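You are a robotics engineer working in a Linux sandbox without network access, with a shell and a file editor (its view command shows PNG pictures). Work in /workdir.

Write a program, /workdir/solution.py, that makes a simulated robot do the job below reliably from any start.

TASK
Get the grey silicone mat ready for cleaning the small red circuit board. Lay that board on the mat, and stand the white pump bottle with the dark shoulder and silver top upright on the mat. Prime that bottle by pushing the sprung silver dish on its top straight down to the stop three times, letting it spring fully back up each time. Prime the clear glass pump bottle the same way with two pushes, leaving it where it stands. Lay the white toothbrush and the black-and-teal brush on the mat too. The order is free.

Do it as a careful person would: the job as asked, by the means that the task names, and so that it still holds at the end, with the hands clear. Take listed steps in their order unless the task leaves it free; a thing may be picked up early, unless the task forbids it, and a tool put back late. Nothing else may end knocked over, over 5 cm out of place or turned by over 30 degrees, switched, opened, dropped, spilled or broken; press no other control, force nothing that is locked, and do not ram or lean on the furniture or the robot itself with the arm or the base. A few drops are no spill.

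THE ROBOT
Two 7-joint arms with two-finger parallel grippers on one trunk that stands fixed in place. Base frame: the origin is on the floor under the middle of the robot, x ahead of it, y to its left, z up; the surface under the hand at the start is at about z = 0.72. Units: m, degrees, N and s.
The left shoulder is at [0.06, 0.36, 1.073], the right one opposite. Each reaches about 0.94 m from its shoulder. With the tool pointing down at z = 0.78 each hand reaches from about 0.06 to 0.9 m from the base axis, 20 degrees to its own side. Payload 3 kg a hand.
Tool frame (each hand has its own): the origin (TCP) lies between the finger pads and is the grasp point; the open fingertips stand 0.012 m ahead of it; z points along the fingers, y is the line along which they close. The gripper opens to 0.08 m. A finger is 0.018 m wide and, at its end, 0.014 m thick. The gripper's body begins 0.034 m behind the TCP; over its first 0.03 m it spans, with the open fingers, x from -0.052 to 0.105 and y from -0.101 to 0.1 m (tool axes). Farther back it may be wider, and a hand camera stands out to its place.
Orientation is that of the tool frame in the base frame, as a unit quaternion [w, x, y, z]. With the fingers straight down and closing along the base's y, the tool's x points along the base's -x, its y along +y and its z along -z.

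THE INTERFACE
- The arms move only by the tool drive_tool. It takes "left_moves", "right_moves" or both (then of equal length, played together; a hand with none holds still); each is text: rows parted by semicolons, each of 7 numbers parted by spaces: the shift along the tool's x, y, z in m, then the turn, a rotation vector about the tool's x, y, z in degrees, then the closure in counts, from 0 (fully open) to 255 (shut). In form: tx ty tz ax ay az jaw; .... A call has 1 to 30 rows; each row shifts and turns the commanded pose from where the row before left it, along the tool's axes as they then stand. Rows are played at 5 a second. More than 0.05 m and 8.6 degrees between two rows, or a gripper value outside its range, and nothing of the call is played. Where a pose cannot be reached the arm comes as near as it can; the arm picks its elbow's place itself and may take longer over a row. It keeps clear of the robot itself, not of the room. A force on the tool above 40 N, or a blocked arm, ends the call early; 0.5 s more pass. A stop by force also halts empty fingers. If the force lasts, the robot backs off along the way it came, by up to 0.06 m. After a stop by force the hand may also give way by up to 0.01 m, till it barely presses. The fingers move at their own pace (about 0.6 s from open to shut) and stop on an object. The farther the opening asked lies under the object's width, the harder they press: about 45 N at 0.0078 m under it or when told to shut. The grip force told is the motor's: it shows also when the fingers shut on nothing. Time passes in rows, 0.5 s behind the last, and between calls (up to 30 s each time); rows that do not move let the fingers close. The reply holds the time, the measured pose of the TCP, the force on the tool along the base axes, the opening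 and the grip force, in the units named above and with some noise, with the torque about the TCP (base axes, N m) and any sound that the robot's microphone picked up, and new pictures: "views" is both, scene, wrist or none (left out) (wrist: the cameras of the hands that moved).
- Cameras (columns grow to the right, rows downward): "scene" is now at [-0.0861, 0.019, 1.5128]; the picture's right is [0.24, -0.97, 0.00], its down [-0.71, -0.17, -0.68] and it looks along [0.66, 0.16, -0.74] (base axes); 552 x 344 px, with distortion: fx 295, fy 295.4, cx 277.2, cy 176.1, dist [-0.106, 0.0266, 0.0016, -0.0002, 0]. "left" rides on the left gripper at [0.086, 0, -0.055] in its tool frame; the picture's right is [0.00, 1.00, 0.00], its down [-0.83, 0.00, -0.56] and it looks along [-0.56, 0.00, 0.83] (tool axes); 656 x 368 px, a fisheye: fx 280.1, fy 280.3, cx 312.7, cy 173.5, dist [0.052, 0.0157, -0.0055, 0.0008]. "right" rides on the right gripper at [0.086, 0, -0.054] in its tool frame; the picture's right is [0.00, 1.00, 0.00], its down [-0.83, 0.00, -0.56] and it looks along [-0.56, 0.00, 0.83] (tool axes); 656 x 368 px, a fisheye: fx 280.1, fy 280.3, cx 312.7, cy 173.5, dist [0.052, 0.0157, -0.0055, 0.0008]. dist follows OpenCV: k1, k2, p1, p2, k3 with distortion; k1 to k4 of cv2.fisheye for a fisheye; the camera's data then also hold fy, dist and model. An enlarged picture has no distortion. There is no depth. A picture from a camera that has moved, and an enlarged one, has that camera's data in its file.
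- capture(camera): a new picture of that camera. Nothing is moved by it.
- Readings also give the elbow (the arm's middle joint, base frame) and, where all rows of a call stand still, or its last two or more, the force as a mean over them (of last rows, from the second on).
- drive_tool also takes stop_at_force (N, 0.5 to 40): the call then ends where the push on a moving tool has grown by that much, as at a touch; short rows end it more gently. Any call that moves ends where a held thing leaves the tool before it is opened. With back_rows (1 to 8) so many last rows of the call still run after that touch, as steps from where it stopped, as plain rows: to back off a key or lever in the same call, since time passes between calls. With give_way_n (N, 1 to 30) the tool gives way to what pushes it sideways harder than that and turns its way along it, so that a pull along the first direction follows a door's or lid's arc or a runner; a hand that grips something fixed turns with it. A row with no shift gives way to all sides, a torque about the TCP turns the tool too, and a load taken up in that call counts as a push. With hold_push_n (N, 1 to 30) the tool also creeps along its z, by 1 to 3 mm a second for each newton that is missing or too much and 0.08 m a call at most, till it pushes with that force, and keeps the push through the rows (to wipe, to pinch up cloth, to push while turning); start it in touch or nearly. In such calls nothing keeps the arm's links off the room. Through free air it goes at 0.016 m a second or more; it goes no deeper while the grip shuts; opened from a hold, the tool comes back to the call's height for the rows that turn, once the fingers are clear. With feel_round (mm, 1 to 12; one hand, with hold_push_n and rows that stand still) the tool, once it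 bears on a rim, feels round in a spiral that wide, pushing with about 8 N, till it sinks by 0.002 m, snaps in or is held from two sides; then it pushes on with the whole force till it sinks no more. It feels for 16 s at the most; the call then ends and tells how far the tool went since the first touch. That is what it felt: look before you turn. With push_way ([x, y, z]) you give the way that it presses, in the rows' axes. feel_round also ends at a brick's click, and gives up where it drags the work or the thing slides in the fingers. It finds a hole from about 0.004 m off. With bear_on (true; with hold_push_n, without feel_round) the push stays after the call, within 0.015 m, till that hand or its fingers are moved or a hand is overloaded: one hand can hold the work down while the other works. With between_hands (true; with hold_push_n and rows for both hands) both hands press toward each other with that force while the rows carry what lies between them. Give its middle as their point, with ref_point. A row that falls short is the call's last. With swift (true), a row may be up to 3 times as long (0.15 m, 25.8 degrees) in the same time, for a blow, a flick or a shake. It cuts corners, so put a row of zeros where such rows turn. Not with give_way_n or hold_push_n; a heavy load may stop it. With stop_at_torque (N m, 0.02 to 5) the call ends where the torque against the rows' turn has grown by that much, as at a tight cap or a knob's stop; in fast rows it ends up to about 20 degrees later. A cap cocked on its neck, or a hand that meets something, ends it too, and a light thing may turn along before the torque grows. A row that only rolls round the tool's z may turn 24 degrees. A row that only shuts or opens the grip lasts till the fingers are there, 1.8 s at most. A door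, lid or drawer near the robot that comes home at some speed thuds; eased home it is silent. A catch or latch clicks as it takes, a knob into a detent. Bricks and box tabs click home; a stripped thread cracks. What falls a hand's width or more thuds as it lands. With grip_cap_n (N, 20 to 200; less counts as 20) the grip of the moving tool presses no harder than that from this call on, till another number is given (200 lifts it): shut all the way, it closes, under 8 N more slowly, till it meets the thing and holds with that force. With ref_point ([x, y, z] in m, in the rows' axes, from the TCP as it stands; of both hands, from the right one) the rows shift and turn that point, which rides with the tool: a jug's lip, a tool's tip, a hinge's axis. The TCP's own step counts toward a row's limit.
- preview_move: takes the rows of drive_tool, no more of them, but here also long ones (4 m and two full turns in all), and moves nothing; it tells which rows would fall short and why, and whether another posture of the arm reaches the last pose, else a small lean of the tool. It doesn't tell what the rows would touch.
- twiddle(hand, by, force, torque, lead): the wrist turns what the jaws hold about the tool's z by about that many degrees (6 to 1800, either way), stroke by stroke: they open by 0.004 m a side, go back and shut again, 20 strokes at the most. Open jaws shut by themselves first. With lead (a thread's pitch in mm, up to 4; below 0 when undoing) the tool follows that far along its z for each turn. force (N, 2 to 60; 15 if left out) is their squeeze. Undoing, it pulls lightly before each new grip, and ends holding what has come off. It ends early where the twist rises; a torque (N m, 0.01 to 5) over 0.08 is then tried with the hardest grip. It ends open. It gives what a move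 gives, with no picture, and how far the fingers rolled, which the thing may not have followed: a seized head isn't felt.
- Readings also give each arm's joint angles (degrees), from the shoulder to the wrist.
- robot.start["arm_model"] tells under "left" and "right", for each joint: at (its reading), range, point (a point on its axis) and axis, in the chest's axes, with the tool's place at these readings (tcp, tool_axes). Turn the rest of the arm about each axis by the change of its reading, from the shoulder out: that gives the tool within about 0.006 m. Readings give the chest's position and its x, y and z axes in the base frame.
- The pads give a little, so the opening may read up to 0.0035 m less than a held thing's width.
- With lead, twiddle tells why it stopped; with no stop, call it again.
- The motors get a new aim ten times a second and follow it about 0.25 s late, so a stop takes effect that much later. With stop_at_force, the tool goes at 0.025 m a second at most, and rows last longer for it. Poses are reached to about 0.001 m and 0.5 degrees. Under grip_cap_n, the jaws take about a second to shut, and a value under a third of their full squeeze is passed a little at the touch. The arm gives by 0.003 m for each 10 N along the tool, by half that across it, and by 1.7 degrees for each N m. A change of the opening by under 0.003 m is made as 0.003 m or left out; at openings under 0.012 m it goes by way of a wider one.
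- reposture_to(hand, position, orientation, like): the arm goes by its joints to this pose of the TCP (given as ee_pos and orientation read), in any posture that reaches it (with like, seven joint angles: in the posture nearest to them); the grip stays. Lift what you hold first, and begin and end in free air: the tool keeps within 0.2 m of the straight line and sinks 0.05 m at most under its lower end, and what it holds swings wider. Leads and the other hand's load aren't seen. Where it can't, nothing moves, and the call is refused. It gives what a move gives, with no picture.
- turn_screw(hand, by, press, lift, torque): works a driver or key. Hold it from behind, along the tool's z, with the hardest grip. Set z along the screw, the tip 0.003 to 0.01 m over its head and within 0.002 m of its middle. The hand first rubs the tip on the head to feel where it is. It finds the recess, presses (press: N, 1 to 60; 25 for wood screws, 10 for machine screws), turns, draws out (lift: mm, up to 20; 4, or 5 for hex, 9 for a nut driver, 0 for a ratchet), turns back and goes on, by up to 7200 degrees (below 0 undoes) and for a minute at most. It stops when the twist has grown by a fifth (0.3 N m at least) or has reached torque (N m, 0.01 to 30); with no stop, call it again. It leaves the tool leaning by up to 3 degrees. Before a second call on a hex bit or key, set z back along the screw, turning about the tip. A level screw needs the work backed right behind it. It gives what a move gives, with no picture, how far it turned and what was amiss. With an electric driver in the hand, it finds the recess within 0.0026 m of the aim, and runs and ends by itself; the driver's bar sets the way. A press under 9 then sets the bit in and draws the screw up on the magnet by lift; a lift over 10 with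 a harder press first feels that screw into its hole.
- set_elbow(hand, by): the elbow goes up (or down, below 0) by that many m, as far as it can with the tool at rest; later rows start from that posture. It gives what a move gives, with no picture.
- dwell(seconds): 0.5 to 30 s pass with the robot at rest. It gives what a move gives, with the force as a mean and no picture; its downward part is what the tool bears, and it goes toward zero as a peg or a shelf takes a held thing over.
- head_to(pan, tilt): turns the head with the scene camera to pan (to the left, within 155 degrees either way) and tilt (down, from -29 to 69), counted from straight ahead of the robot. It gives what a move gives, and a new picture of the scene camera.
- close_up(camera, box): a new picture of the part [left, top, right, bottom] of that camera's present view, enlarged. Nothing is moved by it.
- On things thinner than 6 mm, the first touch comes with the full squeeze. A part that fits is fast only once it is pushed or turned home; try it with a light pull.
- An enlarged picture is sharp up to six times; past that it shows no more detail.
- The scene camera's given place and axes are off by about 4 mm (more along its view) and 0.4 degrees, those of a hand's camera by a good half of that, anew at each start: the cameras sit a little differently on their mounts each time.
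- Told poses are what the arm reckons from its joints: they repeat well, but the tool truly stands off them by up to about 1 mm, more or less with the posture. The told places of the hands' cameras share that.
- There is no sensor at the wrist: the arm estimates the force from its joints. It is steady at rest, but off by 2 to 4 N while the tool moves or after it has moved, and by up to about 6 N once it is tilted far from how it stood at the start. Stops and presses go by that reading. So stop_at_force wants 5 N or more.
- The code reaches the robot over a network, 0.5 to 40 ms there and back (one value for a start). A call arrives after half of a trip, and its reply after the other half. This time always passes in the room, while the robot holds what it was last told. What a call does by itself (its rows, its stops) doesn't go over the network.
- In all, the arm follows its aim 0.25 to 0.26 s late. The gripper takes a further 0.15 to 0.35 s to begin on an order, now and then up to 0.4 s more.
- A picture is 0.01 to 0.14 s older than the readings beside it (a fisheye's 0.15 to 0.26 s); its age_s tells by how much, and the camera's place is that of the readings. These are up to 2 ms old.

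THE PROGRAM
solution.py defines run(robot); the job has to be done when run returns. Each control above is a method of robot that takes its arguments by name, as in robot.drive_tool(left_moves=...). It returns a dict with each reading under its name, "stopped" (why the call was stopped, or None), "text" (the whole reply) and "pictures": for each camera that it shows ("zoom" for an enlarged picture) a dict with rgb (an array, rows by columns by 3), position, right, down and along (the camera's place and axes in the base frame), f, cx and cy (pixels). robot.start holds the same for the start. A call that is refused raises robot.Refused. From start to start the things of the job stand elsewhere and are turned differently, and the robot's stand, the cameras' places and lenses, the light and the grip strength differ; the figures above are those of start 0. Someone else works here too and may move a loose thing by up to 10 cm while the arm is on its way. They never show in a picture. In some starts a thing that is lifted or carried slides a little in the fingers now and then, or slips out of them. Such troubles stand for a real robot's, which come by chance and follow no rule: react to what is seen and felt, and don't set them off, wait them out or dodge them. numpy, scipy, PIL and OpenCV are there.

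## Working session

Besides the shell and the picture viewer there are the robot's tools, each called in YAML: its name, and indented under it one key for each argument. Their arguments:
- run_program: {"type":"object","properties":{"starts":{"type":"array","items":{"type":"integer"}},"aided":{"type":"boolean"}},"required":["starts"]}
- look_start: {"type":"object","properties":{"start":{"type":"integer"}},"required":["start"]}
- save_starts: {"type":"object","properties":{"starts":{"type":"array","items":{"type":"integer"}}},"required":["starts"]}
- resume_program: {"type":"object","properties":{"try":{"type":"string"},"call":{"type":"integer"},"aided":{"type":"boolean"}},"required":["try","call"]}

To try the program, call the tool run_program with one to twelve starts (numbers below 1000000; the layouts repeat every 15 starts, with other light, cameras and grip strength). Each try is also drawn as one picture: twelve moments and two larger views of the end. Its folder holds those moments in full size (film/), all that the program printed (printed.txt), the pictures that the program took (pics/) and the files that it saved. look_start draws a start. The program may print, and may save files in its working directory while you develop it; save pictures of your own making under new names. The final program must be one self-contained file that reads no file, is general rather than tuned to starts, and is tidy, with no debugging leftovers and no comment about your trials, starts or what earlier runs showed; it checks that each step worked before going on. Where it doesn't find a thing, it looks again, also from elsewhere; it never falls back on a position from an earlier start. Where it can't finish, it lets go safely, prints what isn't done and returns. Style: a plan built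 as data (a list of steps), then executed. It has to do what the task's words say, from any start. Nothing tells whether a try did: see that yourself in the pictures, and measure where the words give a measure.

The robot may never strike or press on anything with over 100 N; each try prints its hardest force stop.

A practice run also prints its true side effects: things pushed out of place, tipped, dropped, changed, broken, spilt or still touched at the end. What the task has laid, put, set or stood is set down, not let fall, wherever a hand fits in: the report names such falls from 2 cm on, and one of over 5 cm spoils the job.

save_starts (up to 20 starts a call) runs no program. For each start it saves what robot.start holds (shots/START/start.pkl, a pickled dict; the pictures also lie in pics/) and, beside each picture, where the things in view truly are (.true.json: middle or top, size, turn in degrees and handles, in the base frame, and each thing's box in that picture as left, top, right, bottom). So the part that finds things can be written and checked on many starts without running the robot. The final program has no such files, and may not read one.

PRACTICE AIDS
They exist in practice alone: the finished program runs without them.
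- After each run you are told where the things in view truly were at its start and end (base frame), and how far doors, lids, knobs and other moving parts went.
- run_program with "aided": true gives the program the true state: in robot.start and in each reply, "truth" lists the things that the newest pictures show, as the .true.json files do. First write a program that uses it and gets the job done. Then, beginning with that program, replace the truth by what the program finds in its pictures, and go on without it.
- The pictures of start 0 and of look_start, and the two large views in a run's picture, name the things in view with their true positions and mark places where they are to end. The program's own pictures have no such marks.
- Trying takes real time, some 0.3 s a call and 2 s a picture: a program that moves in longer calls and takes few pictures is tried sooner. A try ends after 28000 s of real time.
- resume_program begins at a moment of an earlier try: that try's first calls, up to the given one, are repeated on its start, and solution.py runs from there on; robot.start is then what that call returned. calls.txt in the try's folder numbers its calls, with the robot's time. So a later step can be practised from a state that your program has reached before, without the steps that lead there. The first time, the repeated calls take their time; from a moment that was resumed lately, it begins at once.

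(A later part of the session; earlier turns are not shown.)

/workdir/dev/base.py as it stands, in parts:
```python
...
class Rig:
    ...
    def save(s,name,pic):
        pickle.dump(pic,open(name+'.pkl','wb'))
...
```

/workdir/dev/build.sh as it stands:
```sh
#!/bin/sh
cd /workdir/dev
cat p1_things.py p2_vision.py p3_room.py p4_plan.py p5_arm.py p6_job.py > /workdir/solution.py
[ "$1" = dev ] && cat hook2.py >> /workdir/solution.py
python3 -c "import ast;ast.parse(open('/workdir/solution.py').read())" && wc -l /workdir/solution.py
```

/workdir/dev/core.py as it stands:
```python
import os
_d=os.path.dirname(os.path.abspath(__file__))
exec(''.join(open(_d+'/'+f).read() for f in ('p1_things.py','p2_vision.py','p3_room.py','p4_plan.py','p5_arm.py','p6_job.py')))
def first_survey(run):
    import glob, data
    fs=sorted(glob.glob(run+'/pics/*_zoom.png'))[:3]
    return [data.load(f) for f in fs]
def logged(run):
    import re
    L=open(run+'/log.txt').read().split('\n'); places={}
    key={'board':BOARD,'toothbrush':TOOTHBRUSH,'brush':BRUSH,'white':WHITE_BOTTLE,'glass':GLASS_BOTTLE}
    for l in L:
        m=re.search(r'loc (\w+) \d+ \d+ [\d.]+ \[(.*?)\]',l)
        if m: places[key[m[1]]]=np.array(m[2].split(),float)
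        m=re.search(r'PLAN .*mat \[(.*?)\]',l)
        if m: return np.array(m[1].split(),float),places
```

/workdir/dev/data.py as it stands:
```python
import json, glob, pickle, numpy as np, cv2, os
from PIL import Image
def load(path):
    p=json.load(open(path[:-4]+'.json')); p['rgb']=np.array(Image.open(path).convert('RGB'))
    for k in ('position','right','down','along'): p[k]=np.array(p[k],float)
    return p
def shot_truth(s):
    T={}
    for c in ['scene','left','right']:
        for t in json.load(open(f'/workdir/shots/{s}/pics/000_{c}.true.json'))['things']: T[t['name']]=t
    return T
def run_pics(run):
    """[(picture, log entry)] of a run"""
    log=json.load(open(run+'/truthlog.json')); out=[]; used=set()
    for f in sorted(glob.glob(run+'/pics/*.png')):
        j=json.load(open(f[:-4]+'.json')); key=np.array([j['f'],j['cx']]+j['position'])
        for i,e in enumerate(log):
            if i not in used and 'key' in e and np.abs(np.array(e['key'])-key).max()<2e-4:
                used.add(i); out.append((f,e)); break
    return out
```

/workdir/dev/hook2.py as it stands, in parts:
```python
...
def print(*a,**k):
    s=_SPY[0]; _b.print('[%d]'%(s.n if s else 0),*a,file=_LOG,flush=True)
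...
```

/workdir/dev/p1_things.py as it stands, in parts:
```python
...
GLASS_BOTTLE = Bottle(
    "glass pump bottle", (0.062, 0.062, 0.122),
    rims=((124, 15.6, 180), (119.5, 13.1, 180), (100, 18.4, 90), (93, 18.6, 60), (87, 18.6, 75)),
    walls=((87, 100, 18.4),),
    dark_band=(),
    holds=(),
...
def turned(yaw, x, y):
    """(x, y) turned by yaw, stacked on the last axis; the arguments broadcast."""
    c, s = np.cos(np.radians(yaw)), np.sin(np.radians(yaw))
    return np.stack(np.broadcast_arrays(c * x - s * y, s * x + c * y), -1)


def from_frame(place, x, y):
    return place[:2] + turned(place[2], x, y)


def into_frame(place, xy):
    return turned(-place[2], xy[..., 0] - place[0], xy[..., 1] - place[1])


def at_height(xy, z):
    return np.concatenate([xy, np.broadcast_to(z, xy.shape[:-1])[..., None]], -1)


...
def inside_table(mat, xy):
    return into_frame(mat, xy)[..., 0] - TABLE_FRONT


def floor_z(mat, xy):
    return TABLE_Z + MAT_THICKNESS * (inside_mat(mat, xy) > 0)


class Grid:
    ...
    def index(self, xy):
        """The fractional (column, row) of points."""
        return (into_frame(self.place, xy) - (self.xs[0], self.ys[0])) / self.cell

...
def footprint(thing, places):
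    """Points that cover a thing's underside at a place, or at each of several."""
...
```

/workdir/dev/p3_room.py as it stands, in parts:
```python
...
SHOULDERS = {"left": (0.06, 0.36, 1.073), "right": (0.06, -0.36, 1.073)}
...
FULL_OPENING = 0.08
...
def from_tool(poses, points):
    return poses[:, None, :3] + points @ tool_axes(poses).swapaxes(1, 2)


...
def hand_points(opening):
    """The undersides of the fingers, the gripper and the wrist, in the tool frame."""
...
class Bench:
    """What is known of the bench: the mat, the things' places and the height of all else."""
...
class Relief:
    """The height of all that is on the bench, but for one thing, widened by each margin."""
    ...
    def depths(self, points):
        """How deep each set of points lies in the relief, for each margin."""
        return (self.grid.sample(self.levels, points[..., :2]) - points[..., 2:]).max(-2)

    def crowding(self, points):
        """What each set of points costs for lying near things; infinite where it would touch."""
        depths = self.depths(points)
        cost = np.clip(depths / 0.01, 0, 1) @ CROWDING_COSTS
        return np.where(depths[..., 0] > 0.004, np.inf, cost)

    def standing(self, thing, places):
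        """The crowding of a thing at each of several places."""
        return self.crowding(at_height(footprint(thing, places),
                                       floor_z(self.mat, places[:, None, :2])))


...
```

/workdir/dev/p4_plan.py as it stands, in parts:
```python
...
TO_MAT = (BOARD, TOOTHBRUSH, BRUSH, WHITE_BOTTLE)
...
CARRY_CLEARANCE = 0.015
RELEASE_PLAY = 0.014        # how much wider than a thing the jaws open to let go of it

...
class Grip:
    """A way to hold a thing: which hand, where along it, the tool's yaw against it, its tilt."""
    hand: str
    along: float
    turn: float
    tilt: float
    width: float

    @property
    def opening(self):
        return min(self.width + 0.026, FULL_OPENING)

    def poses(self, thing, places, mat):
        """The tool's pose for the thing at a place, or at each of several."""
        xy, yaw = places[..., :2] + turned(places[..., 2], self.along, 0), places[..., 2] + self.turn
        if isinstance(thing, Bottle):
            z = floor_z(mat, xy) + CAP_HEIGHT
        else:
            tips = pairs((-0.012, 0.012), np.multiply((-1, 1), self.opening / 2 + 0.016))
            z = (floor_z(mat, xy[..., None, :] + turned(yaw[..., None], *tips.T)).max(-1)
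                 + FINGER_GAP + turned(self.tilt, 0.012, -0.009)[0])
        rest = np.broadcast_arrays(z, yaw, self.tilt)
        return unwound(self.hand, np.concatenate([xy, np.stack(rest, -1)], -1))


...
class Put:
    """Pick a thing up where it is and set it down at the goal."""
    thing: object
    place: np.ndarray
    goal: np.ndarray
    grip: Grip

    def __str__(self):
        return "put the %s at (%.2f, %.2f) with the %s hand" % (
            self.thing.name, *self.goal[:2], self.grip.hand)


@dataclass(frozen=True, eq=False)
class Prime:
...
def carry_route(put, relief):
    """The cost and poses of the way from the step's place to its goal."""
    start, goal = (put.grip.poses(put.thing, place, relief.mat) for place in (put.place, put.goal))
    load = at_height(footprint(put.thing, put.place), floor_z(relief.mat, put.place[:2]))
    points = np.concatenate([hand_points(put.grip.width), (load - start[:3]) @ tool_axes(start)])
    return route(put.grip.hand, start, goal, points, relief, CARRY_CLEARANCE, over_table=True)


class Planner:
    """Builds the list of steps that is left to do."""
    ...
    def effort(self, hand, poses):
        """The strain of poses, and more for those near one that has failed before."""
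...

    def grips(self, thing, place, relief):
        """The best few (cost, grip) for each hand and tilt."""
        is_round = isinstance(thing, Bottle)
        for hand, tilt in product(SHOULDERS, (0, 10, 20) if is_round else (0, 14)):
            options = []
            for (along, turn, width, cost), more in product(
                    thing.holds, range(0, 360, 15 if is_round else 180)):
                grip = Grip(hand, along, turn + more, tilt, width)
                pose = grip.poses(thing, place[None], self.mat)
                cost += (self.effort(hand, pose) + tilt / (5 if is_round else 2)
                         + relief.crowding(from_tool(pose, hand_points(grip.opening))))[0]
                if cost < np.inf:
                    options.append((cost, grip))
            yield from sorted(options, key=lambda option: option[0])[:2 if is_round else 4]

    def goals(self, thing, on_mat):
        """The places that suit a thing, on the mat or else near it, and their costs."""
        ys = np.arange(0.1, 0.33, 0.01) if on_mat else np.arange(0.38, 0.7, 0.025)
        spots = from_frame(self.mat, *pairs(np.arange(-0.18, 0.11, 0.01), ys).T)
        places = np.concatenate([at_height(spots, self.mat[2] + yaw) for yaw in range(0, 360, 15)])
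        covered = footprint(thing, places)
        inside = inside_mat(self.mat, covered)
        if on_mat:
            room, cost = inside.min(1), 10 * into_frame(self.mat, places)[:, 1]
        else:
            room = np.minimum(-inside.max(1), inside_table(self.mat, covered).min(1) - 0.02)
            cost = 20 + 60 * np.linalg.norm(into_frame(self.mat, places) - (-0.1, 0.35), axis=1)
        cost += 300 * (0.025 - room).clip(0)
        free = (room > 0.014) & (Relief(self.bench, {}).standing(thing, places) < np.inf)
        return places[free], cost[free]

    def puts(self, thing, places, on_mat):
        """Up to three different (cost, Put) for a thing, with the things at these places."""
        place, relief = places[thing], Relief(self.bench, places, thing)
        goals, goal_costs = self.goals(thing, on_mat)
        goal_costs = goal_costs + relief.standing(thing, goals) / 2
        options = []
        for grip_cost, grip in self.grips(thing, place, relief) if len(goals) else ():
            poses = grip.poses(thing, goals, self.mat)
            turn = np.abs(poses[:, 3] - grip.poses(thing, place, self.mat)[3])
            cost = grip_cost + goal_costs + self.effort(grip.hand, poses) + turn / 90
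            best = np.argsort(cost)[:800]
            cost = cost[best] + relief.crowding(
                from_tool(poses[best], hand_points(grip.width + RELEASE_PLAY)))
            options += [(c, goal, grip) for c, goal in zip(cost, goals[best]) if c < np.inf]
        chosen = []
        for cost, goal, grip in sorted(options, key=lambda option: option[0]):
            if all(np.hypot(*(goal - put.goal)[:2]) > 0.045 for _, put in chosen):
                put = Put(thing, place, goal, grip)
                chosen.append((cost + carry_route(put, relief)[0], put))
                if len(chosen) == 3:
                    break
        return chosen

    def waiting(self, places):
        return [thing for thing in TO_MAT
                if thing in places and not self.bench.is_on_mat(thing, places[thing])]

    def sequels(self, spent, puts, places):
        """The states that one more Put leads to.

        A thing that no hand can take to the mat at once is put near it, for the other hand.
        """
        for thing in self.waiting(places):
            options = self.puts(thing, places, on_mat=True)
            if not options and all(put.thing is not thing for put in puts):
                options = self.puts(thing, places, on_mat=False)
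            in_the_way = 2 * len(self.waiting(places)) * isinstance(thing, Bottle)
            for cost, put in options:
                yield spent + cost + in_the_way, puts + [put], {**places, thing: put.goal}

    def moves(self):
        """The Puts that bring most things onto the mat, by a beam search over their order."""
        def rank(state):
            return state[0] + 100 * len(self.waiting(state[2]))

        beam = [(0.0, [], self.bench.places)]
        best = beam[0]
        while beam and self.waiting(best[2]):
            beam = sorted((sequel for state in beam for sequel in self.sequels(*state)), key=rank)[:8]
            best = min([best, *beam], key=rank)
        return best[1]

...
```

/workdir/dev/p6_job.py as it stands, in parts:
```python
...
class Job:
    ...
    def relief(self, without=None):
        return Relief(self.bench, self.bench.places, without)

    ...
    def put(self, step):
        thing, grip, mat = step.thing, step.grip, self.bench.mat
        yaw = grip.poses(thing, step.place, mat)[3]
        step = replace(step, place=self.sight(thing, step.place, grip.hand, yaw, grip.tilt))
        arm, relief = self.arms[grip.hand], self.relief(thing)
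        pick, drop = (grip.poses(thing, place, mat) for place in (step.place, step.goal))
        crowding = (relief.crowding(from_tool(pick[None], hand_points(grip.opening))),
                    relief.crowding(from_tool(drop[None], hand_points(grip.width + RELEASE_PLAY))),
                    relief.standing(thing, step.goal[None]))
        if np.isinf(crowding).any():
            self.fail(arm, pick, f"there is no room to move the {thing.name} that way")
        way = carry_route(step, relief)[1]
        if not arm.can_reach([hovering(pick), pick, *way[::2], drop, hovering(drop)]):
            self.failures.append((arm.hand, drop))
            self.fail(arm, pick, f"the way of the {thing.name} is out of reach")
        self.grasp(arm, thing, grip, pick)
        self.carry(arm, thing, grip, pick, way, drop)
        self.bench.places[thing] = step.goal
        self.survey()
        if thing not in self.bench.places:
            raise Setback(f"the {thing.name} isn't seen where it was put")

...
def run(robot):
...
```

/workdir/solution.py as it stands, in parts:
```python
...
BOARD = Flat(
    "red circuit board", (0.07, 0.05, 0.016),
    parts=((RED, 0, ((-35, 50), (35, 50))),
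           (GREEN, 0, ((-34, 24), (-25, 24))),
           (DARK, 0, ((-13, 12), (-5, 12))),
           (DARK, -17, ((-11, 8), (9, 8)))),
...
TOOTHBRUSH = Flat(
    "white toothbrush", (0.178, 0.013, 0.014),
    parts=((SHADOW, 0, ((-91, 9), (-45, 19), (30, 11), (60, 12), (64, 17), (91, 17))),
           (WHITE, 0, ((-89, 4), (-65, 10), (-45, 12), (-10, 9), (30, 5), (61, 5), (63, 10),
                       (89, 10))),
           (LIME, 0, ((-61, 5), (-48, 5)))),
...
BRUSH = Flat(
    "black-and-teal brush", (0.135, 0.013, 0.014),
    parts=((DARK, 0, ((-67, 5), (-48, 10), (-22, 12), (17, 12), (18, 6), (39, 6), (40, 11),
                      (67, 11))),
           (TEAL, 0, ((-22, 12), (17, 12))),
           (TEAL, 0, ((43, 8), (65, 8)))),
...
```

View /tmp/v.png

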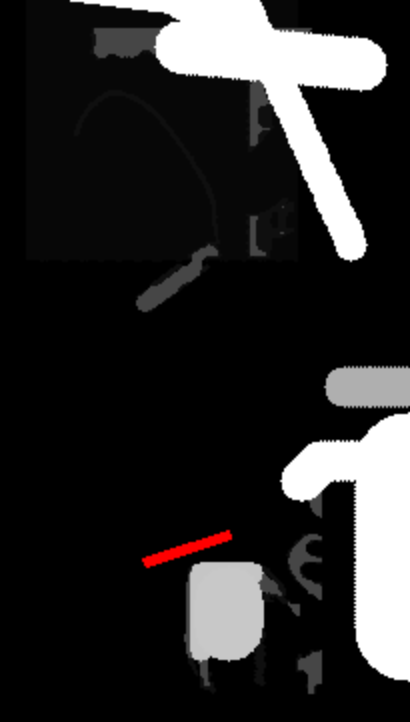

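```bash
cd /workdir/dev; cat ../runs/0{08,09,10}_start*/log.txt | grep -o "put the [a-z -]* at.*tilt=[1-9][0-9]*" | sed 's/ at (.*tilt/ tilt/' | sort | uniq -c
python3 - <<'E'
p='p4_plan.py'; s=open(p).read()
a=s.index('    def grips(self'); b=s.index('    def goals(self')
s=s[:a]+'''    def grips(self, thing, place, relief, tilts):
        """The best few (cost, grip) for each hand and tilt."""
        is_round = isinstance(thing, Bottle)
        for hand, tilt in product(SHOULDERS, tilts):
            options = []
            for (along, turn, width, cost), more in product(
                    thing.holds, range(0, 360, 15 if is_round else 180)):
                grip = Grip(hand, along, turn + more, tilt, width)
                pose = grip.poses(thing, place[None], self.mat)
                cost += (self.effort(hand, pose) + tilt / (5 if is_round else 2)
                         + relief.crowding(from_tool(pose, hand_points(grip.opening))))[0]
                if cost < np.inf:
                    options.append((cost, grip))
            yield from sorted(options, key=lambda option: option[0])[:2 if is_round else 4]

'''+s[b:]
s=s.replace('''    def puts(self, thing, places, on_mat):''','''    def puts(self, thing, places, on_mat, tilts):''')
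s=s.replace("self.grips(thing, place, relief) if","self.grips(thing, place, relief, tilts) if")
a=s.index('    def sequels(self'); b=s.index('    def moves(self')
s=s[:a]+'''    def sequels(self, spent, puts, places):
        """The states that one more Put leads to.

        A thing that no hand can take to the mat at once is put near it, for the other hand.
        """
        for thing in self.waiting(places):
            is_first_move = all(put.thing is not thing for put in puts)
            ways = product((True, False) if is_first_move else (True,), TILTS)
            options = next(filter(None, (self.puts(thing, places, *way) for way in ways)), [])
            in_the_way = 2 * len(self.waiting(places)) * isinstance(thing, Bottle)
            for cost, put in options:
                yield spent + cost + in_the_way, puts + [put], {**places, thing: put.goal}

'''+s[b:]
s=s.replace('''RELEASE_PLAY = 0.014 ''','''TILTS = ((0, 14), (22, 30))  # of a hand that holds a thing; the steep ones are a last resort
RELEASE_PLAY = 0.014 ''')
open(p,'w').write(s)
E
cat > t_stress2.py <<'E'
from core import *
import core, sys, glob, time
from multiprocessing import Pool
cv2.setNumThreads(1)
runs=sorted(glob.glob('../runs/010_start*')+glob.glob('../runs/009_start2[59]')+glob.glob('../runs/009_start26'))
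def one(run):
    rng=np.random.default_rng(int(run[-2:])); out=[]
    pics=first_survey(run); mat,places=logged(run)
    bench=Bench(mat,places,[pics]); pl=Planner(bench,[])
    for k in range(int(sys.argv[1])):
        thing=TO_MAT[k%4]
        rel=Relief(bench,places,thing)
        for _ in range(1000):
            p=places[thing]+np.array([*turned(rng.uniform(0,360),rng.uniform(0.04,0.1),0),0])
            fp=footprint(thing,p)
            if rel.depths(at_height(fp,floor_z(mat,fp))[None])[0,0]<0.004 and inside_table(mat,fp).min()>0.005: break
        now={thing:p,GLASS_BOTTLE:places[GLASS_BOTTLE]}
        rel=Relief(bench,now,thing)
        n=[len(list(pl.grips(thing,p,rel,t))) for t in TILTS]
        out.append((run[-7:],thing.name,np.round(into_frame(mat,p),3).tolist(),round(p[2]),n))
    return out
if __name__=='__main__':
    with Pool(2) as P: R=sum(P.map(one,runs,1),[])
    print(len(R),'steep only',sum(r[4][0]==0 and r[4][1]>0 for r in R))
    for r in R:
        if not any(r[4]): print(r)
E
OMP_NUM_THREADS=1 OPENBLAS_NUM_THREADS=1 timeout 570 python3 t_stress2.py 80
```

```text
      9 put the white pump bottle tilt=10
1200 steep only 24
('start25', 'black-and-teal brush', [0.021, 0.796], -45, [0, 0])
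('start26', 'black-and-teal brush', [0.059, 0.74], 161, [0, 0])
('start26', 'black-and-teal brush', [0.06, 0.787], 161, [0, 0])
('start26', 'black-and-teal brush', [0.042, 0.727], 161, [0, 0])
('start26', 'black-and-teal brush', [0.049, 0.704], 161, [0, 0])
('start26', 'black-and-teal brush', [0.082, 0.72], 161, [0, 0])
('start26', 'black-and-teal brush', [0.055, 0.729], 161, [0, 0])
('start26', 'black-and-teal brush', [0.082, 0.731], 161, [0, 0])
('start26', 'black-and-teal brush', [0.054, 0.763], 161, [0, 0])
('start26', 'black-and-teal brush', [0.067, 0.782], 161, [0, 0])
('start30', 'black-and-teal brush', [0.117, 0.723], 128, [0, 0])
('start31', 'black-and-teal brush', [0.043, 0.735], 146, [0, 0])
('start31', 'black-and-teal brush', [0.031, 0.752], 146, [0, 0])
('start33', 'black-and-teal brush', [0.052, 0.744], -21, [0, 0])
('start33', 'black-and-teal brush', [0.044, 0.73], -21, [0, 0])
('start33', 'black-and-teal brush', [0.058, 0.712], -21, [0, 0])
('start33', 'black-and-teal brush', [0.048, 0.714], -21, [0, 0])
('start33', 'black-and-teal brush', [0.043, 0.715], -21, [0, 0])
('start33', 'black-and-teal brush', [0.044, 0.715], -21, [0, 0])
('start34', 'white pump bottle', [0.179, 0.568], 0, [0, 0])
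('start35', 'black-and-teal brush', [0.046, 0.715], 151, [0, 0])
('start35', 'black-and-teal brush', [0.035, 0.765], 151, [0, 0])
('start35', 'black-and-teal brush', [0.044, 0.747], 151, [0, 0])
('start35', 'black-and-teal brush', [0.04, 0.745], 151, [0, 0])
('start36', 'white toothbrush', [0.078, 0.74], -10, [0, 0])
```

```bash
cd /workdir/dev; python3 - <<'E'
p='p4_plan.py'; s=open(p).read()
s=s.replace('''TILTS = ((0, 14), (22, 30))  # of a hand that holds a thing; the steep ones are a last resort
''','')
s=s.replace('''    """A way to hold a thing: which hand, where along it, the tool's yaw against it, its tilt."""
    hand: str
    along: float
    turn: float
    tilt: float
    width: float

    @property
    def opening(self):
        return min(self.width + 0.026, FULL_OPENING)

''','''    """A way to hold a thing."""
    hand: str
    along: float        # where along the thing
    turn: float         # the tool's yaw against the thing
    tilt: float
    width: float
    skew: float         # how far the closing jaws turn the thing

    @property
    def opening(self):
        return min(self.width + 0.026 + 0.0004 * abs(self.skew), FULL_OPENING)

    def squared(self, place):
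        """Where a thing at a place lies once the jaws have closed on it."""
        yaw = place[2] + self.skew
        return np.array([*from_frame(place, self.along, 0) - turned(yaw, self.along, 0), yaw])

''')
s=s.replace('''        """The tool's pose for the thing at a place, or at each of several."""''','''        """The tool's pose when it holds the thing at a place, or at each of several."""''')
s=s.replace('''    grip: Grip

    def __str__''','''    grip: Grip

    def ends(self, mat):
        """The tool's poses for picking up and for setting down."""
        return [self.grip.poses(self.thing, place, mat)
                for place in (self.grip.squared(self.place), self.goal)]

    def __str__''')
s=s.replace('''    start, goal = (put.grip.poses(put.thing, place, relief.mat) for place in (put.place, put.goal))
    load = at_height(footprint(put.thing, put.place), floor_z(relief.mat, put.place[:2]))
''','''    start, goal = put.ends(relief.mat)
    load = at_height(footprint(put.thing, put.grip.squared(put.place)),
                     floor_z(relief.mat, put.place[:2]))
''')
a=s.index('    def grips(self'); b=s.index('    def goals(self')
s=s[:a]+'''    def grips(self, thing, place, relief, awkward):
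        """The best few (cost, grip) for each hand and tilt; awkward ones may be steep or askew."""
        is_round = isinstance(thing, Bottle)
        turns = range(0, 360, 15 if is_round else 180)
        skews = (0, -18, 18, -32, 32) if awkward and thing.size[1] < 0.02 else (0,)
        for hand, tilt in product(SHOULDERS, (0, 12, 22, 30) if awkward else (0, 12)):
            options = []
            for (along, turn, width, cost), more, skew in product(thing.holds, turns, skews):
                grip = Grip(hand, along, turn + more, tilt, width, skew)
                held = grip.squared(place)[None]
                pose = grip.poses(thing, held, self.mat)
                cost += (self.effort(hand, pose) + tilt / (5 if is_round else 2)
                         + relief.crowding(from_tool(pose, hand_points(grip.opening)))
                         + (abs(skew) / 4 + relief.standing(thing, held) if skew else 0))[0]
                if cost < np.inf:
                    options.append((cost, grip))
            yield from sorted(options, key=lambda option: option[0])[:2 if is_round else 4]

'''+s[b:]
s=s.replace("def puts(self, thing, places, on_mat, tilts):","def puts(self, thing, places, on_mat, awkward):")
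s=s.replace("self.grips(thing, place, relief, tilts) if","self.grips(thing, place, relief, awkward) if")
s=s.replace("(True,), TILTS)","(True,), (False, True))")
open(p,'w').write(s)
p='p6_job.py'; s=open(p).read()
s=s.replace("yaw = grip.poses(thing, step.place, mat)[3]","yaw = step.ends(mat)[0][3]")
s=s.replace("pick, drop = (grip.poses(thing, place, mat) for place in (step.place, step.goal))","pick, drop = step.ends(mat)")
open(p,'w').write(s)
E
sed -i 's/for t in TILTS/for t in (False,True)/' t_stress2.py
OMP_NUM_THREADS=1 OPENBLAS_NUM_THREADS=1 timeout 570 python3 t_stress2.py 80
```

```text
1200 steep only 48
('start25', 'black-and-teal brush', [0.021, 0.796], -45, [0, 0])
('start26', 'black-and-teal brush', [0.06, 0.787], 161, [0, 0])
('start26', 'black-and-teal brush', [0.067, 0.782], 161, [0, 0])
('start30', 'black-and-teal brush', [0.117, 0.723], 128, [0, 0])
('start34', 'white pump bottle', [0.179, 0.568], 0, [0, 0])
```

```bash
cd /workdir/dev; ./build.sh dev; cat >> /workdir/solution.py <<'E'
def _grips(self, thing, place, relief, awkward):
    mode=int(round(self.mat[0]*20))   # 12: start 47, 13: start 46, 11: start 48, 14: start 45
    is_round=isinstance(thing,Bottle)
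    if thing is BOARD: tilts,skews={12:((12,),(0,)),13:((22,),(0,))}.get(mode,((0,),(0,)))
    elif is_round: tilts,skews={12:(30,),13:(22,)}.get(mode,(12,)),(0,)
    else: tilts,skews={12:((0,),(-32,32)),13:((30,),(0,)),11:((12,),(-18,18))}.get(mode,((22,),(-32,32)))
    for hand,tilt in product(SHOULDERS,tilts):
        options=[]
        for (along,turn,width,cost),more,skew in product(thing.holds,range(0,360,15 if is_round else 180),skews):
            grip=Grip(hand,along,turn+more,tilt,width,skew); held=grip.squared(place)[None]; pose=grip.poses(thing,held,self.mat)
            if mode in (13,14) and thing in (BRUSH,TOOTHBRUSH): cost=-cost if abs(along)<0.07 else 20
            cost+=(self.effort(hand,pose)+relief.crowding(from_tool(pose,hand_points(grip.opening)))+relief.standing(thing,held))[0]
            if cost<np.inf: options.append((cost,grip))
        yield from sorted(options,key=lambda o:o[0])[:2 if is_round else 4]
Planner.grips=_grips
E
```

```text
1261 /workdir/solution.py
```

run_program:
  starts: [45,46,47,48]
  aided: true

```text
start 45: the program ran to its end; ended at 369 s after 148 calls; force stops 0; side effects: none; picture: runs/011_start45/film.png
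truly, at the start (base frame, m): charger board middle [0.622, 0.072, 0.728], turned 85.0 degrees; silicone work mat middle [0.701, -0.376, 0.722], turned -90.0 degrees; alcohol pump bottle middle [0.749, 0.141, 0.766], turned -47.0 degrees; pump bottle dish middle [0.749, 0.141, 0.835], slid to -0.0 (shut 0.0, open 0.006); glass dispenser dish middle [0.835, -0.135, 0.841], slid to -0.0 (shut 0.0, open 0.006); cleaning toothbrush middle [0.552, 0.415, 0.727], turned 76.0 degrees; detail brush middle [0.738, 0.293, 0.727], turned 128.0 degrees; video microscope middle [0.571, -0.484, 1.011], slid to -0.0 (shut -0.02, open 0.02); zoom ring middle [0.563, -0.479, 0.943], turned to 0.0 degrees (shut 0.0, open 120.0); ring light lead middle [0.641, -0.444, 0.902]; focus knob middle [0.688, -0.461, 0.993], turned to -0.3 degrees (shut -180.0, open 180.0); camera power lead middle [0.609, -0.527, 1.089]; microscope head arm middle [0.723, -0.436, 0.951], turned to -0.0 degrees (shut -35.0, open 35.0); pump bottle pump cap middle [0.749, 0.141, 0.811], turned -47.0 degrees; ring light knob middle [0.533, -0.509, 0.867], turned to 180.0 degrees (shut 0.0, open 270.0); microscope boom link middle [0.825, -0.387, 0.95], turned to -0.0 degrees (shut -18.0, open 4.0)
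truly, at the end (base frame, m): charger board middle [0.579, -0.074, 0.731], turned -1.0 degrees; silicone work mat middle [0.701, -0.376, 0.722], turned -90.0 degrees; alcohol pump bottle middle [0.701, -0.095, 0.77], turned -48.0 degrees; pump bottle dish middle [0.701, -0.095, 0.838], slid to -0.0 (shut 0.0, open 0.006); glass dispenser dish middle [0.835, -0.135, 0.841], slid to -0.0 (shut 0.0, open 0.006); cleaning toothbrush middle [0.605, -0.153, 0.73], turned -15.0 degrees; detail brush middle [0.529, -0.273, 0.73], turned 90.0 degrees; video cable middle [0.661, -0.482, 1.161]; camera power lead middle [0.609, -0.527, 1.089]; video microscope middle [0.571, -0.484, 1.011], slid to -0.0 (shut -0.02, open 0.02)
truly, parts that move: pump bottle dish slides from 0 (shut) to 6 (open) mm: -0 at the start, -0 to 6 on the way, -0 at the end; glass dispenser dish slides from 0 (shut) to 6 (open) mm: -0 at the start, -0 to 6 on the way, -0 at the end; video microscope slides from -20 (shut) to 20 (open) mm: -0 at the start, -0 to -0 on the way, -0 at the end; zoom ring turns from 0 (shut) to 120 (open) degrees: 0 at the start, 0 to 0 on the way, 0 at the end; focus knob turns from -180 (shut) to 180 (open) degrees: -0.3 at the start, -0.3 to -0.3 on the way, -0.3 at the end; microscope head arm turns from -35 (shut) to 35 (open) degrees: -0 at the start, -0 to -0 on the way, -0 at the end; ring light knob turns from 0 (shut) to 270 (open) degrees: 180 at the start, 180 to 180 on the way, 180 at the end; microscope boom link turns from -18 (shut) to 4 (open) degrees: -0 at the start, -0 to -0 on the way, -0 at the end

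start 46: the program ran to its end; ended at 237 s after 99 calls; force stops 0; side effects: none; picture: runs/011_start46/film.png
truly, at the start (base frame, m): charger board middle [0.559, 0.011, 0.728], turned -8.0 degrees; silicone work mat middle [0.651, -0.426, 0.722], turned -90.0 degrees; alcohol pump bottle middle [0.748, 0.104, 0.766], turned -127.0 degrees; pump bottle dish middle [0.748, 0.104, 0.835], slid to -0.0 (shut 0.0, open 0.006); glass dispenser dish middle [0.785, -0.185, 0.841], slid to -0.0 (shut 0.0, open 0.006); cleaning toothbrush middle [0.638, 0.123, 0.727], turned 85.0 degrees; detail brush middle [0.629, 0.284, 0.727], turned 147.0 degrees; video cable middle [0.611, -0.532, 1.161]; focus knob middle [0.638, -0.511, 0.993], turned to -0.3 degrees (shut -180.0, open 180.0); video microscope middle [0.521, -0.534, 1.011], slid to -0.0 (shut -0.02, open 0.02); microscope head arm middle [0.673, -0.486, 0.951], turned to -0.0 degrees (shut -35.0, open 35.0); head lock knob middle [0.7, -0.517, 0.994], turned to 0.0 degrees (shut 0.0, open 180.0); camera power lead middle [0.559, -0.577, 1.089]; microscope boom link middle [0.775, -0.437, 0.95], turned to -0.0 degrees (shut -18.0, open 4.0); ring light lead middle [0.59, -0.494, 0.902]; zoom ring middle [0.513, -0.529, 0.943], turned to 0.0 degrees (shut 0.0, open 120.0)
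truly, at the end (base frame, m): charger board middle [0.616, -0.199, 0.731], turned -14.0 degrees; silicone work mat middle [0.651, -0.426, 0.722], turned -90.0 degrees; alcohol pump bottle middle [0.505, -0.22, 0.77], turned -126.0 degrees; pump bottle dish middle [0.505, -0.22, 0.838], slid to -0.0 (shut 0.0, open 0.006); glass dispenser dish middle [0.785, -0.185, 0.841], slid to -0.0 (shut 0.0, open 0.006); cleaning toothbrush middle [0.638, 0.123, 0.727], turned 85.0 degrees; detail brush middle [0.629, 0.284, 0.727], turned 147.0 degrees; video cable middle [0.611, -0.532, 1.161]; camera power lead middle [0.559, -0.577, 1.089]; video microscope middle [0.521, -0.534, 1.011], slid to -0.0 (shut -0.02, open 0.02); zoom ring middle [0.513, -0.529, 0.943], turned to 0.0 degrees (shut 0.0, open 120.0)
truly, parts that move: pump bottle dish slides from 0 (shut) to 6 (open) mm: -0 at the start, -0 to 6 on the way, -0 at the end; glass dispenser dish slides from 0 (shut) to 6 (open) mm: -0 at the start, -0 to 6 on the way, -0 at the end; focus knob turns from -180 (shut) to 180 (open) degrees: -0.3 at the start, -0.3 to -0.3 on the way, -0.3 at the end; video microscope slides from -20 (shut) to 20 (open) mm: -0 at the start, -0 to -0 on the way, -0 at the end; microscope head arm turns from -35 (shut) to 35 (open) degrees: -0 at the start, -0 to -0 on the way, -0 at the end; head lock knob turns from 0 (shut) to 180 (open) degrees: 0 at the start, 0 to 0 on the way, 0 at the end; microscope boom link turns from -18 (shut) to 4 (open) degrees: -0 at the start, -0 to -0 on the way, -0 at the end; zoom ring turns from 0 (shut) to 120 (open) degrees: 0 at the start, 0 to 0 on the way, 0 at the end

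start 47: the program ran to its end; ended at 554 s after 254 calls; force stops 0; side effects: none; picture: runs/011_start47/film.png
truly, at the start (base frame, m): charger board middle [0.471, -0.075, 0.728], turned 166.0 degrees; silicone work mat middle [0.601, -0.476, 0.722], turned -90.0 degrees; alcohol pump bottle middle [0.709, 0.028, 0.766], turned 16.0 degrees; pump bottle dish middle [0.709, 0.028, 0.835], slid to -0.0 (shut 0.0, open 0.006); glass dispenser dish middle [0.735, -0.235, 0.841], slid to -0.0 (shut 0.0, open 0.006); cleaning toothbrush middle [0.434, 0.219, 0.727], turned 107.0 degrees; detail brush middle [0.556, 0.067, 0.727], turned -143.0 degrees; video cable middle [0.562, -0.582, 1.161]; focus knob middle [0.588, -0.561, 0.993], turned to -0.3 degrees (shut -180.0, open 180.0); microscope head arm middle [0.623, -0.536, 0.951], turned to -0.0 degrees (shut -35.0, open 35.0); microscope boom link middle [0.726, -0.487, 0.95], turned to -0.0 degrees (shut -18.0, open 4.0); head lock knob middle [0.65, -0.567, 0.994], turned to 0.0 degrees (shut 0.0, open 180.0); video microscope middle [0.471, -0.584, 1.011], slid to -0.0 (shut -0.02, open 0.02); microscope boom middle [0.811, -0.322, 0.92], turned to 0.0 degrees (shut -4.0, open 18.0); camera power lead middle [0.51, -0.627, 1.089]; ring light lead middle [0.541, -0.544, 0.902]
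truly, at the end (base frame, m): charger board middle [0.568, -0.184, 0.731], turned 164.0 degrees; silicone work mat middle [0.601, -0.476, 0.722], turned -90.0 degrees; alcohol pump bottle middle [0.709, 0.028, 0.766], turned 16.0 degrees; pump bottle dish middle [0.709, 0.028, 0.835], slid to -0.0 (shut 0.0, open 0.006); glass dispenser dish middle [0.735, -0.234, 0.841], slid to -0.0 (shut 0.0, open 0.006); cleaning toothbrush middle [0.429, -0.262, 0.73], turned 90.0 degrees; detail brush middle [0.557, -0.277, 0.73], turned -150.0 degrees; video cable middle [0.562, -0.582, 1.161]; camera power lead middle [0.51, -0.627, 1.089]; video microscope middle [0.471, -0.584, 1.011], slid to -0.0 (shut -0.02, open 0.02); focus knob middle [0.588, -0.561, 0.993], turned to -0.3 degrees (shut -180.0, open 180.0); zoom ring middle [0.463, -0.579, 0.943], turned to 0.0 degrees (shut 0.0, open 120.0)
truly, parts that move: pump bottle dish slides from 0 (shut) to 6 (open) mm: -0 at the start, -0 to -0 on the way, -0 at the end; glass dispenser dish slides from 0 (shut) to 6 (open) mm: -0 at the start, -0 to 6 on the way, -0 at the end; focus knob turns from -180 (shut) to 180 (open) degrees: -0.3 at the start, -0.3 to -0.3 on the way, -0.3 at the end; microscope head arm turns from -35 (shut) to 35 (open) degrees: -0 at the start, -0 to -0 on the way, -0 at the end; microscope boom link turns from -18 (shut) to 4 (open) degrees: -0 at the start, -0 to -0 on the way, -0 at the end; head lock knob turns from 0 (shut) to 180 (open) degrees: 0 at the start, 0 to 0 on the way, 0 at the end; video microscope slides from -20 (shut) to 20 (open) mm: -0 at the start, -0 to -0 on the way, -0 at the end; microscope boom turns from -4 (shut) to 18 (open) degrees: 0 at the start, 0 to 0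 on the way, 0 at the end

start 48: the program ran to its end; ended at 336 s after 143 calls; force stops 0; side effects: none; picture: runs/011_start48/film.png
truly, at the start (base frame, m): charger board middle [0.375, 0.025, 0.728], turned -34.0 degrees; silicone work mat middle [0.551, -0.526, 0.722], turned -90.0 degrees; alcohol pump bottle middle [0.624, 0.049, 0.766], turned 179.0 degrees; pump bottle dish middle [0.624, 0.049, 0.835], slid to -0.0 (shut 0.0, open 0.006); glass dispenser dish middle [0.685, -0.285, 0.841], slid to -0.0 (shut 0.0, open 0.006); cleaning toothbrush middle [0.457, 0.292, 0.727], turned 73.0 degrees; detail brush middle [0.587, 0.154, 0.727], turned -21.0 degrees; pump bottle pump cap middle [0.624, 0.049, 0.811], turned 179.0 degrees; video cable middle [0.512, -0.632, 1.161]; focus knob middle [0.538, -0.611, 0.993], turned to -0.3 degrees (shut -180.0, open 180.0); microscope head arm middle [0.573, -0.586, 0.951], turned to -0.0 degrees (shut -35.0, open 35.0); air hose middle [0.852, 0.149, 0.986]; video microscope middle [0.421, -0.634, 1.011], slid to -0.0 (shut -0.02, open 0.02); microscope boom link middle [0.676, -0.537, 0.95], turned to -0.0 degrees (shut -18.0, open 4.0); head lock knob middle [0.6, -0.617, 0.994], turned to 0.0 degrees (shut 0.0, open 180.0); ring light lead middle [0.491, -0.594, 0.902]
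truly, at the end (base frame, m): charger board middle [0.459, -0.25, 0.731], turned -45.0 degrees; silicone work mat middle [0.551, -0.526, 0.722], turned -90.0 degrees; alcohol pump bottle middle [0.46, -0.338, 0.77], turned 148.0 degrees; pump bottle dish middle [0.46, -0.338, 0.838], slid to -0.0 (shut 0.0, open 0.006); glass dispenser dish middle [0.685, -0.284, 0.841], slid to -0.0 (shut 0.0, open 0.006); cleaning toothbrush middle [0.54, -0.305, 0.73], turned 59.0 degrees; detail brush middle [0.382, -0.34, 0.73], turned -90.0 degrees; video cable middle [0.512, -0.632, 1.161]; camera power lead middle [0.46, -0.677, 1.089]; video microscope middle [0.421, -0.634, 1.011], slid to -0.0 (shut -0.02, open 0.02); focus knob middle [0.538, -0.611, 0.993], turned to -0.3 degrees (shut -180.0, open 180.0)
truly, parts that move: pump bottle dish slides from 0 (shut) to 6 (open) mm: -0 at the start, -0 to 6 on the way, -0 at the end; glass dispenser dish slides from 0 (shut) to 6 (open) mm: -0 at the start, -0 to 6 on the way, -0 at the end; focus knob turns from -180 (shut) to 180 (open) degrees: -0.3 at the start, -0.3 to -0.3 on the way, -0.3 at the end; microscope head arm turns from -35 (shut) to 35 (open) degrees: -0 at the start, -0 to -0 on the way, -0 at the end; video microscope slides from -20 (shut) to 20 (open) mm: -0 at the start, -0 to -0 on the way, -0 at the end; microscope boom link turns from -18 (shut) to 4 (open) degrees: -0 at the start, -0 to -0 on the way, -0 at the end; head lock knob turns from 0 (shut) to 180 (open) degrees: 0 at the start, 0 to 0 on the way, 0 at the end; voltage knob turns from 0 (shut) to 270 (open) degrees: 0 at the start, 0 to 0 on the way, 0 at the end
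```

```bash
cd /workdir; for s in 45 46 48; do echo == $s; grep "Grip\|anew\|Not done\|width\|down\|touch\|STOP" runs/011_start$s/log.txt | grep -v "touch None" | sed 's/.*put the \([a-z -]*\) at.*Grip(hand=/\1 /' | cut -c1-140; done; echo == 47;  grep "Grip\|anew\|Not done\|width\|down\|touch\|STOP\|loc white" runs/011_start47/log.txt | sed 's/.*put the \([a-z -]*\) at.*Grip(hand=/\1 /' | cut -c1-140 | head -50
```

```text
== 45
black-and-teal brush 'left', along=0.028, turn=180, tilt=22, width=0.006, skew=32) [ 0.528 -0.274 89.7  ]
white toothbrush 'left', along=0.045, turn=0, tilt=22, width=0.005, skew=-32) [  0.609  -0.154 344.7  ]
white pump bottle 'left', along=0.0, turn=330, tilt=12, width=0.046, skew=0) [ 0.699 -0.094 -0.3  ]
red circuit board 'right', along=0.021, turn=0, tilt=0, width=0.05, skew=0) [ 0.579 -0.074 -0.3  ]
[36]     width 0.0048 0.006
[42]     down -9.766559554469367e-05
[58]     width 0.0046 0.005
[64]     down 0.0012023344044553852
[80]     width 0.0456 0.046
[85]     down 0.0006000000000000449
[103]     width 0.0488 0.05
[107]     down 0.0007000000000000339
== 46
red circuit board 'left', along=0.0, turn=0, tilt=22, width=0.05, skew=0) [  0.612  -0.198 345.5  ]
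white pump bottle 'left', along=0.0, turn=330, tilt=22, width=0.046, skew=0) [ 0.502 -0.219  0.5  ]
[35]     width 0.049 0.05
[40]     down 0.0012023344044553852
[56]     width 0.0456 0.046
[61]     down 0.000500000000000056
[99] Not done: the white toothbrush isn't seen on the mat; the black-and-teal brush isn't seen on the mat.
== 48
white toothbrush 'right', along=-0.015, turn=0, tilt=12, width=0.01, skew=-18) [ 0.541 -0.303 59.7  ]
red circuit board 'left', along=0.0, turn=0, tilt=0, width=0.05, skew=0) [  0.461  -0.252 314.7  ]
black-and-teal brush 'left', along=-0.004, turn=0, tilt=12, width=0.012, skew=-18) [  0.38   -0.342 269.7  ]
white pump bottle 'left', along=0.0, turn=330, tilt=12, width=0.046, skew=0) [  0.46   -0.342 329.7  ]
[33]     width 0.0103 0.01
[39]     down -0.0008089764261655086
[56]     width 0.0491 0.05
[61]     down 0.0006000000000000449
[77]     width 0.0103 0.012
[83]     down 0.0001910235738344923
[99]     width 0.0453 0.046
[104]     down 0.000500000000000056
== 47
[7]       loc white 3 335 0.76 [0.712 0.028 0.   ] err [ 3. -0.] 
black-and-teal brush 'right', along=-0.004, turn=180, tilt=0, width=0.012, skew=-32) [  0.559  -0.276 209.583]
white toothbrush 'left', along=-0.015, turn=180, tilt=0, width=0.01, skew=32) [ 0.429 -0.265 89.583]
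white pump bottle 'left', along=0.0, turn=330, tilt=30, width=0.046, skew=0) [ 0.489 -0.245 -0.417]
red circuit board 'right', along=-0.021, turn=180, tilt=12, width=0.05, skew=0) [  0.559  -0.176 179.583]
[33]     touch None
[34]     width 0.01 0.012
[39]     down 0.0010999999999999899
[46]       loc white 3 21 0.81 [0.706 0.03  0.   ] err [-3.  2.] 
[55]     touch None
[56]     width 0.0103 0.01
[61]     down -0.0014999999999999458
[68]       loc white 3 21 0.76 [0.71  0.028 0.   ] err [ 1. -0.] 
[71]       loc white 1 31 0.39 None 
[71] Planning anew: the white pump bottle isn't seen where it was.
[76]       loc white 3 21 0.76 [0.709 0.028 0.   ] err [-0. -0.] 
red circuit board 'left', along=-0.021, turn=180, tilt=12, width=0.05, skew=0) [  0.515  -0.195 134.583]
white pump bottle 'right', along=0.0, turn=30, tilt=30, width=0.046, skew=0) [ 0.615 -0.186 -0.417]
[84]     touch None
[85]     width 0.0232 0.05
[86] Planning anew: the fingers didn't close on the red circuit board.
[92]       loc white 3 21 0.76 [0.711 0.028 0.   ] err [ 2. -0.] 
red circuit board 'right', along=0.0, turn=180, tilt=12, width=0.05, skew=0) [  0.568  -0.186 164.583]
white pump bottle 'left', along=0.0, turn=330, tilt=30, width=0.046, skew=0) [ 0.488 -0.245 -0.417]
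[101]     touch None
[102]     width 0.049 0.05
[106]     down 0.0005910235738344483
[113]       loc white 3 21 0.80 [0.704 0.03  0.   ] err [-5.  2.] 
[117]       loc white 1 31 0.40 None 
[117] Planning anew: the white pump bottle isn't seen where it was.
[122]       loc white 3 21 0.76 [0.709 0.026 0.   ] err [-0. -2.] 
white pump bottle 'left', along=0.0, turn=330, tilt=30, width=0.046, skew=0) [ 0.485 -0.248 -0.117]
[125]       loc white 1 31 0.41 None 
[125] Planning anew: the white pump bottle isn't seen where it was.
[130]       loc white 3 21 0.74 [0.71  0.028 0.   ] err [ 1. -0.] 
white pump bottle 'left', along=0.0, turn=330, tilt=30, width=0.046, skew=0) [ 0.485 -0.246 -0.283]
[133]       loc white 1 31 0.41 None 
[133] Planning anew: the white pump bottle isn't seen where it was.
[138]       loc white 3 21 0.75 [0.709 0.027 0.   ] err [-0. -1.] 
white pump bottle 'left', along=0.0, turn=330, tilt=30, width=0.046, skew=0) [ 0.485 -0.246 -0.283]
[141]       loc white 1 31 0.40 None 
[141] Planning anew: the white pump bottle isn't seen where it was.
[146]       loc white 3 21 0.75 [0.71  0.027 0.   ] err [ 1. -1.] 
white pump bottle 'left', along=0.0, turn=330, tilt=30, width=0.046, skew=0) [ 0.487 -0.246 -0.283]
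[149]       loc white 1 31 0.41 None 
[149] Planning anew: the white pump bottle isn't seen where it was.
[154]       loc white 3 21 0.76 [0.708 0.027 0.   ] err [-1. -1.] 
white pump bottle 'left', along=0.0, turn=330, tilt=30, width=0.046, skew=0) [ 0.493 -0.246 -0.617]
[157]       loc white 1 31 0.43 None 
[157] Planning anew: the white pump bottle isn't seen where it was.
```

```bash
cd /workdir; cat runs/0{08,09,10,11}_start*/log.txt | grep "push the dish.*(.*, .*)" | sed 's/.*of the \([a-z]*\) .*, \([0-9]*\)) .*/\1 \2/' | sort | uniq -c; cat runs/0{08,09,10}_start*/log.txt | grep "loc \(white\|glass\) 1 " | awk '{print $3, int($6*20)/20}' | sort | uniq -c | tr '\n' ';'; cd dev; python3 - <<'E'
import data, json
from PIL import Image
r=data.run_pics('../runs/011_start47')
fs=[f for f,e in r if e['n'] in (70,71)]
print(fs)
ims=[Image.open(f).convert('RGB') for f in fs]
o=Image.new('RGB',(sum(i.width for i in ims),max(i.height for i in ims)));x=0
for i in ims:o.paste(i,(x,0));x+=i.width
o.thumbnail((1200,600));o.save('/tmp/v.png')
E
```

```text
      2 glass 0
     12 glass 10
     16 glass 20
      2 glass 30
     73 white 0
      2 glass 0.45;      7 glass 0.5;      9 glass 0.55;      9 glass 0.6;     10 glass 0.65;     10 glass 0.7;      8 glass 0.75;      1 glass 0.8;      8 white 0.55;     10 white 0.6;     21 white 0.65;     45 white 0.7;     25 white 0.75;      2 white 0.8;      1 white 0.85;['../runs/011_start47/pics/090_left.png', '../runs/011_start47/pics/091_zoom.png']
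```

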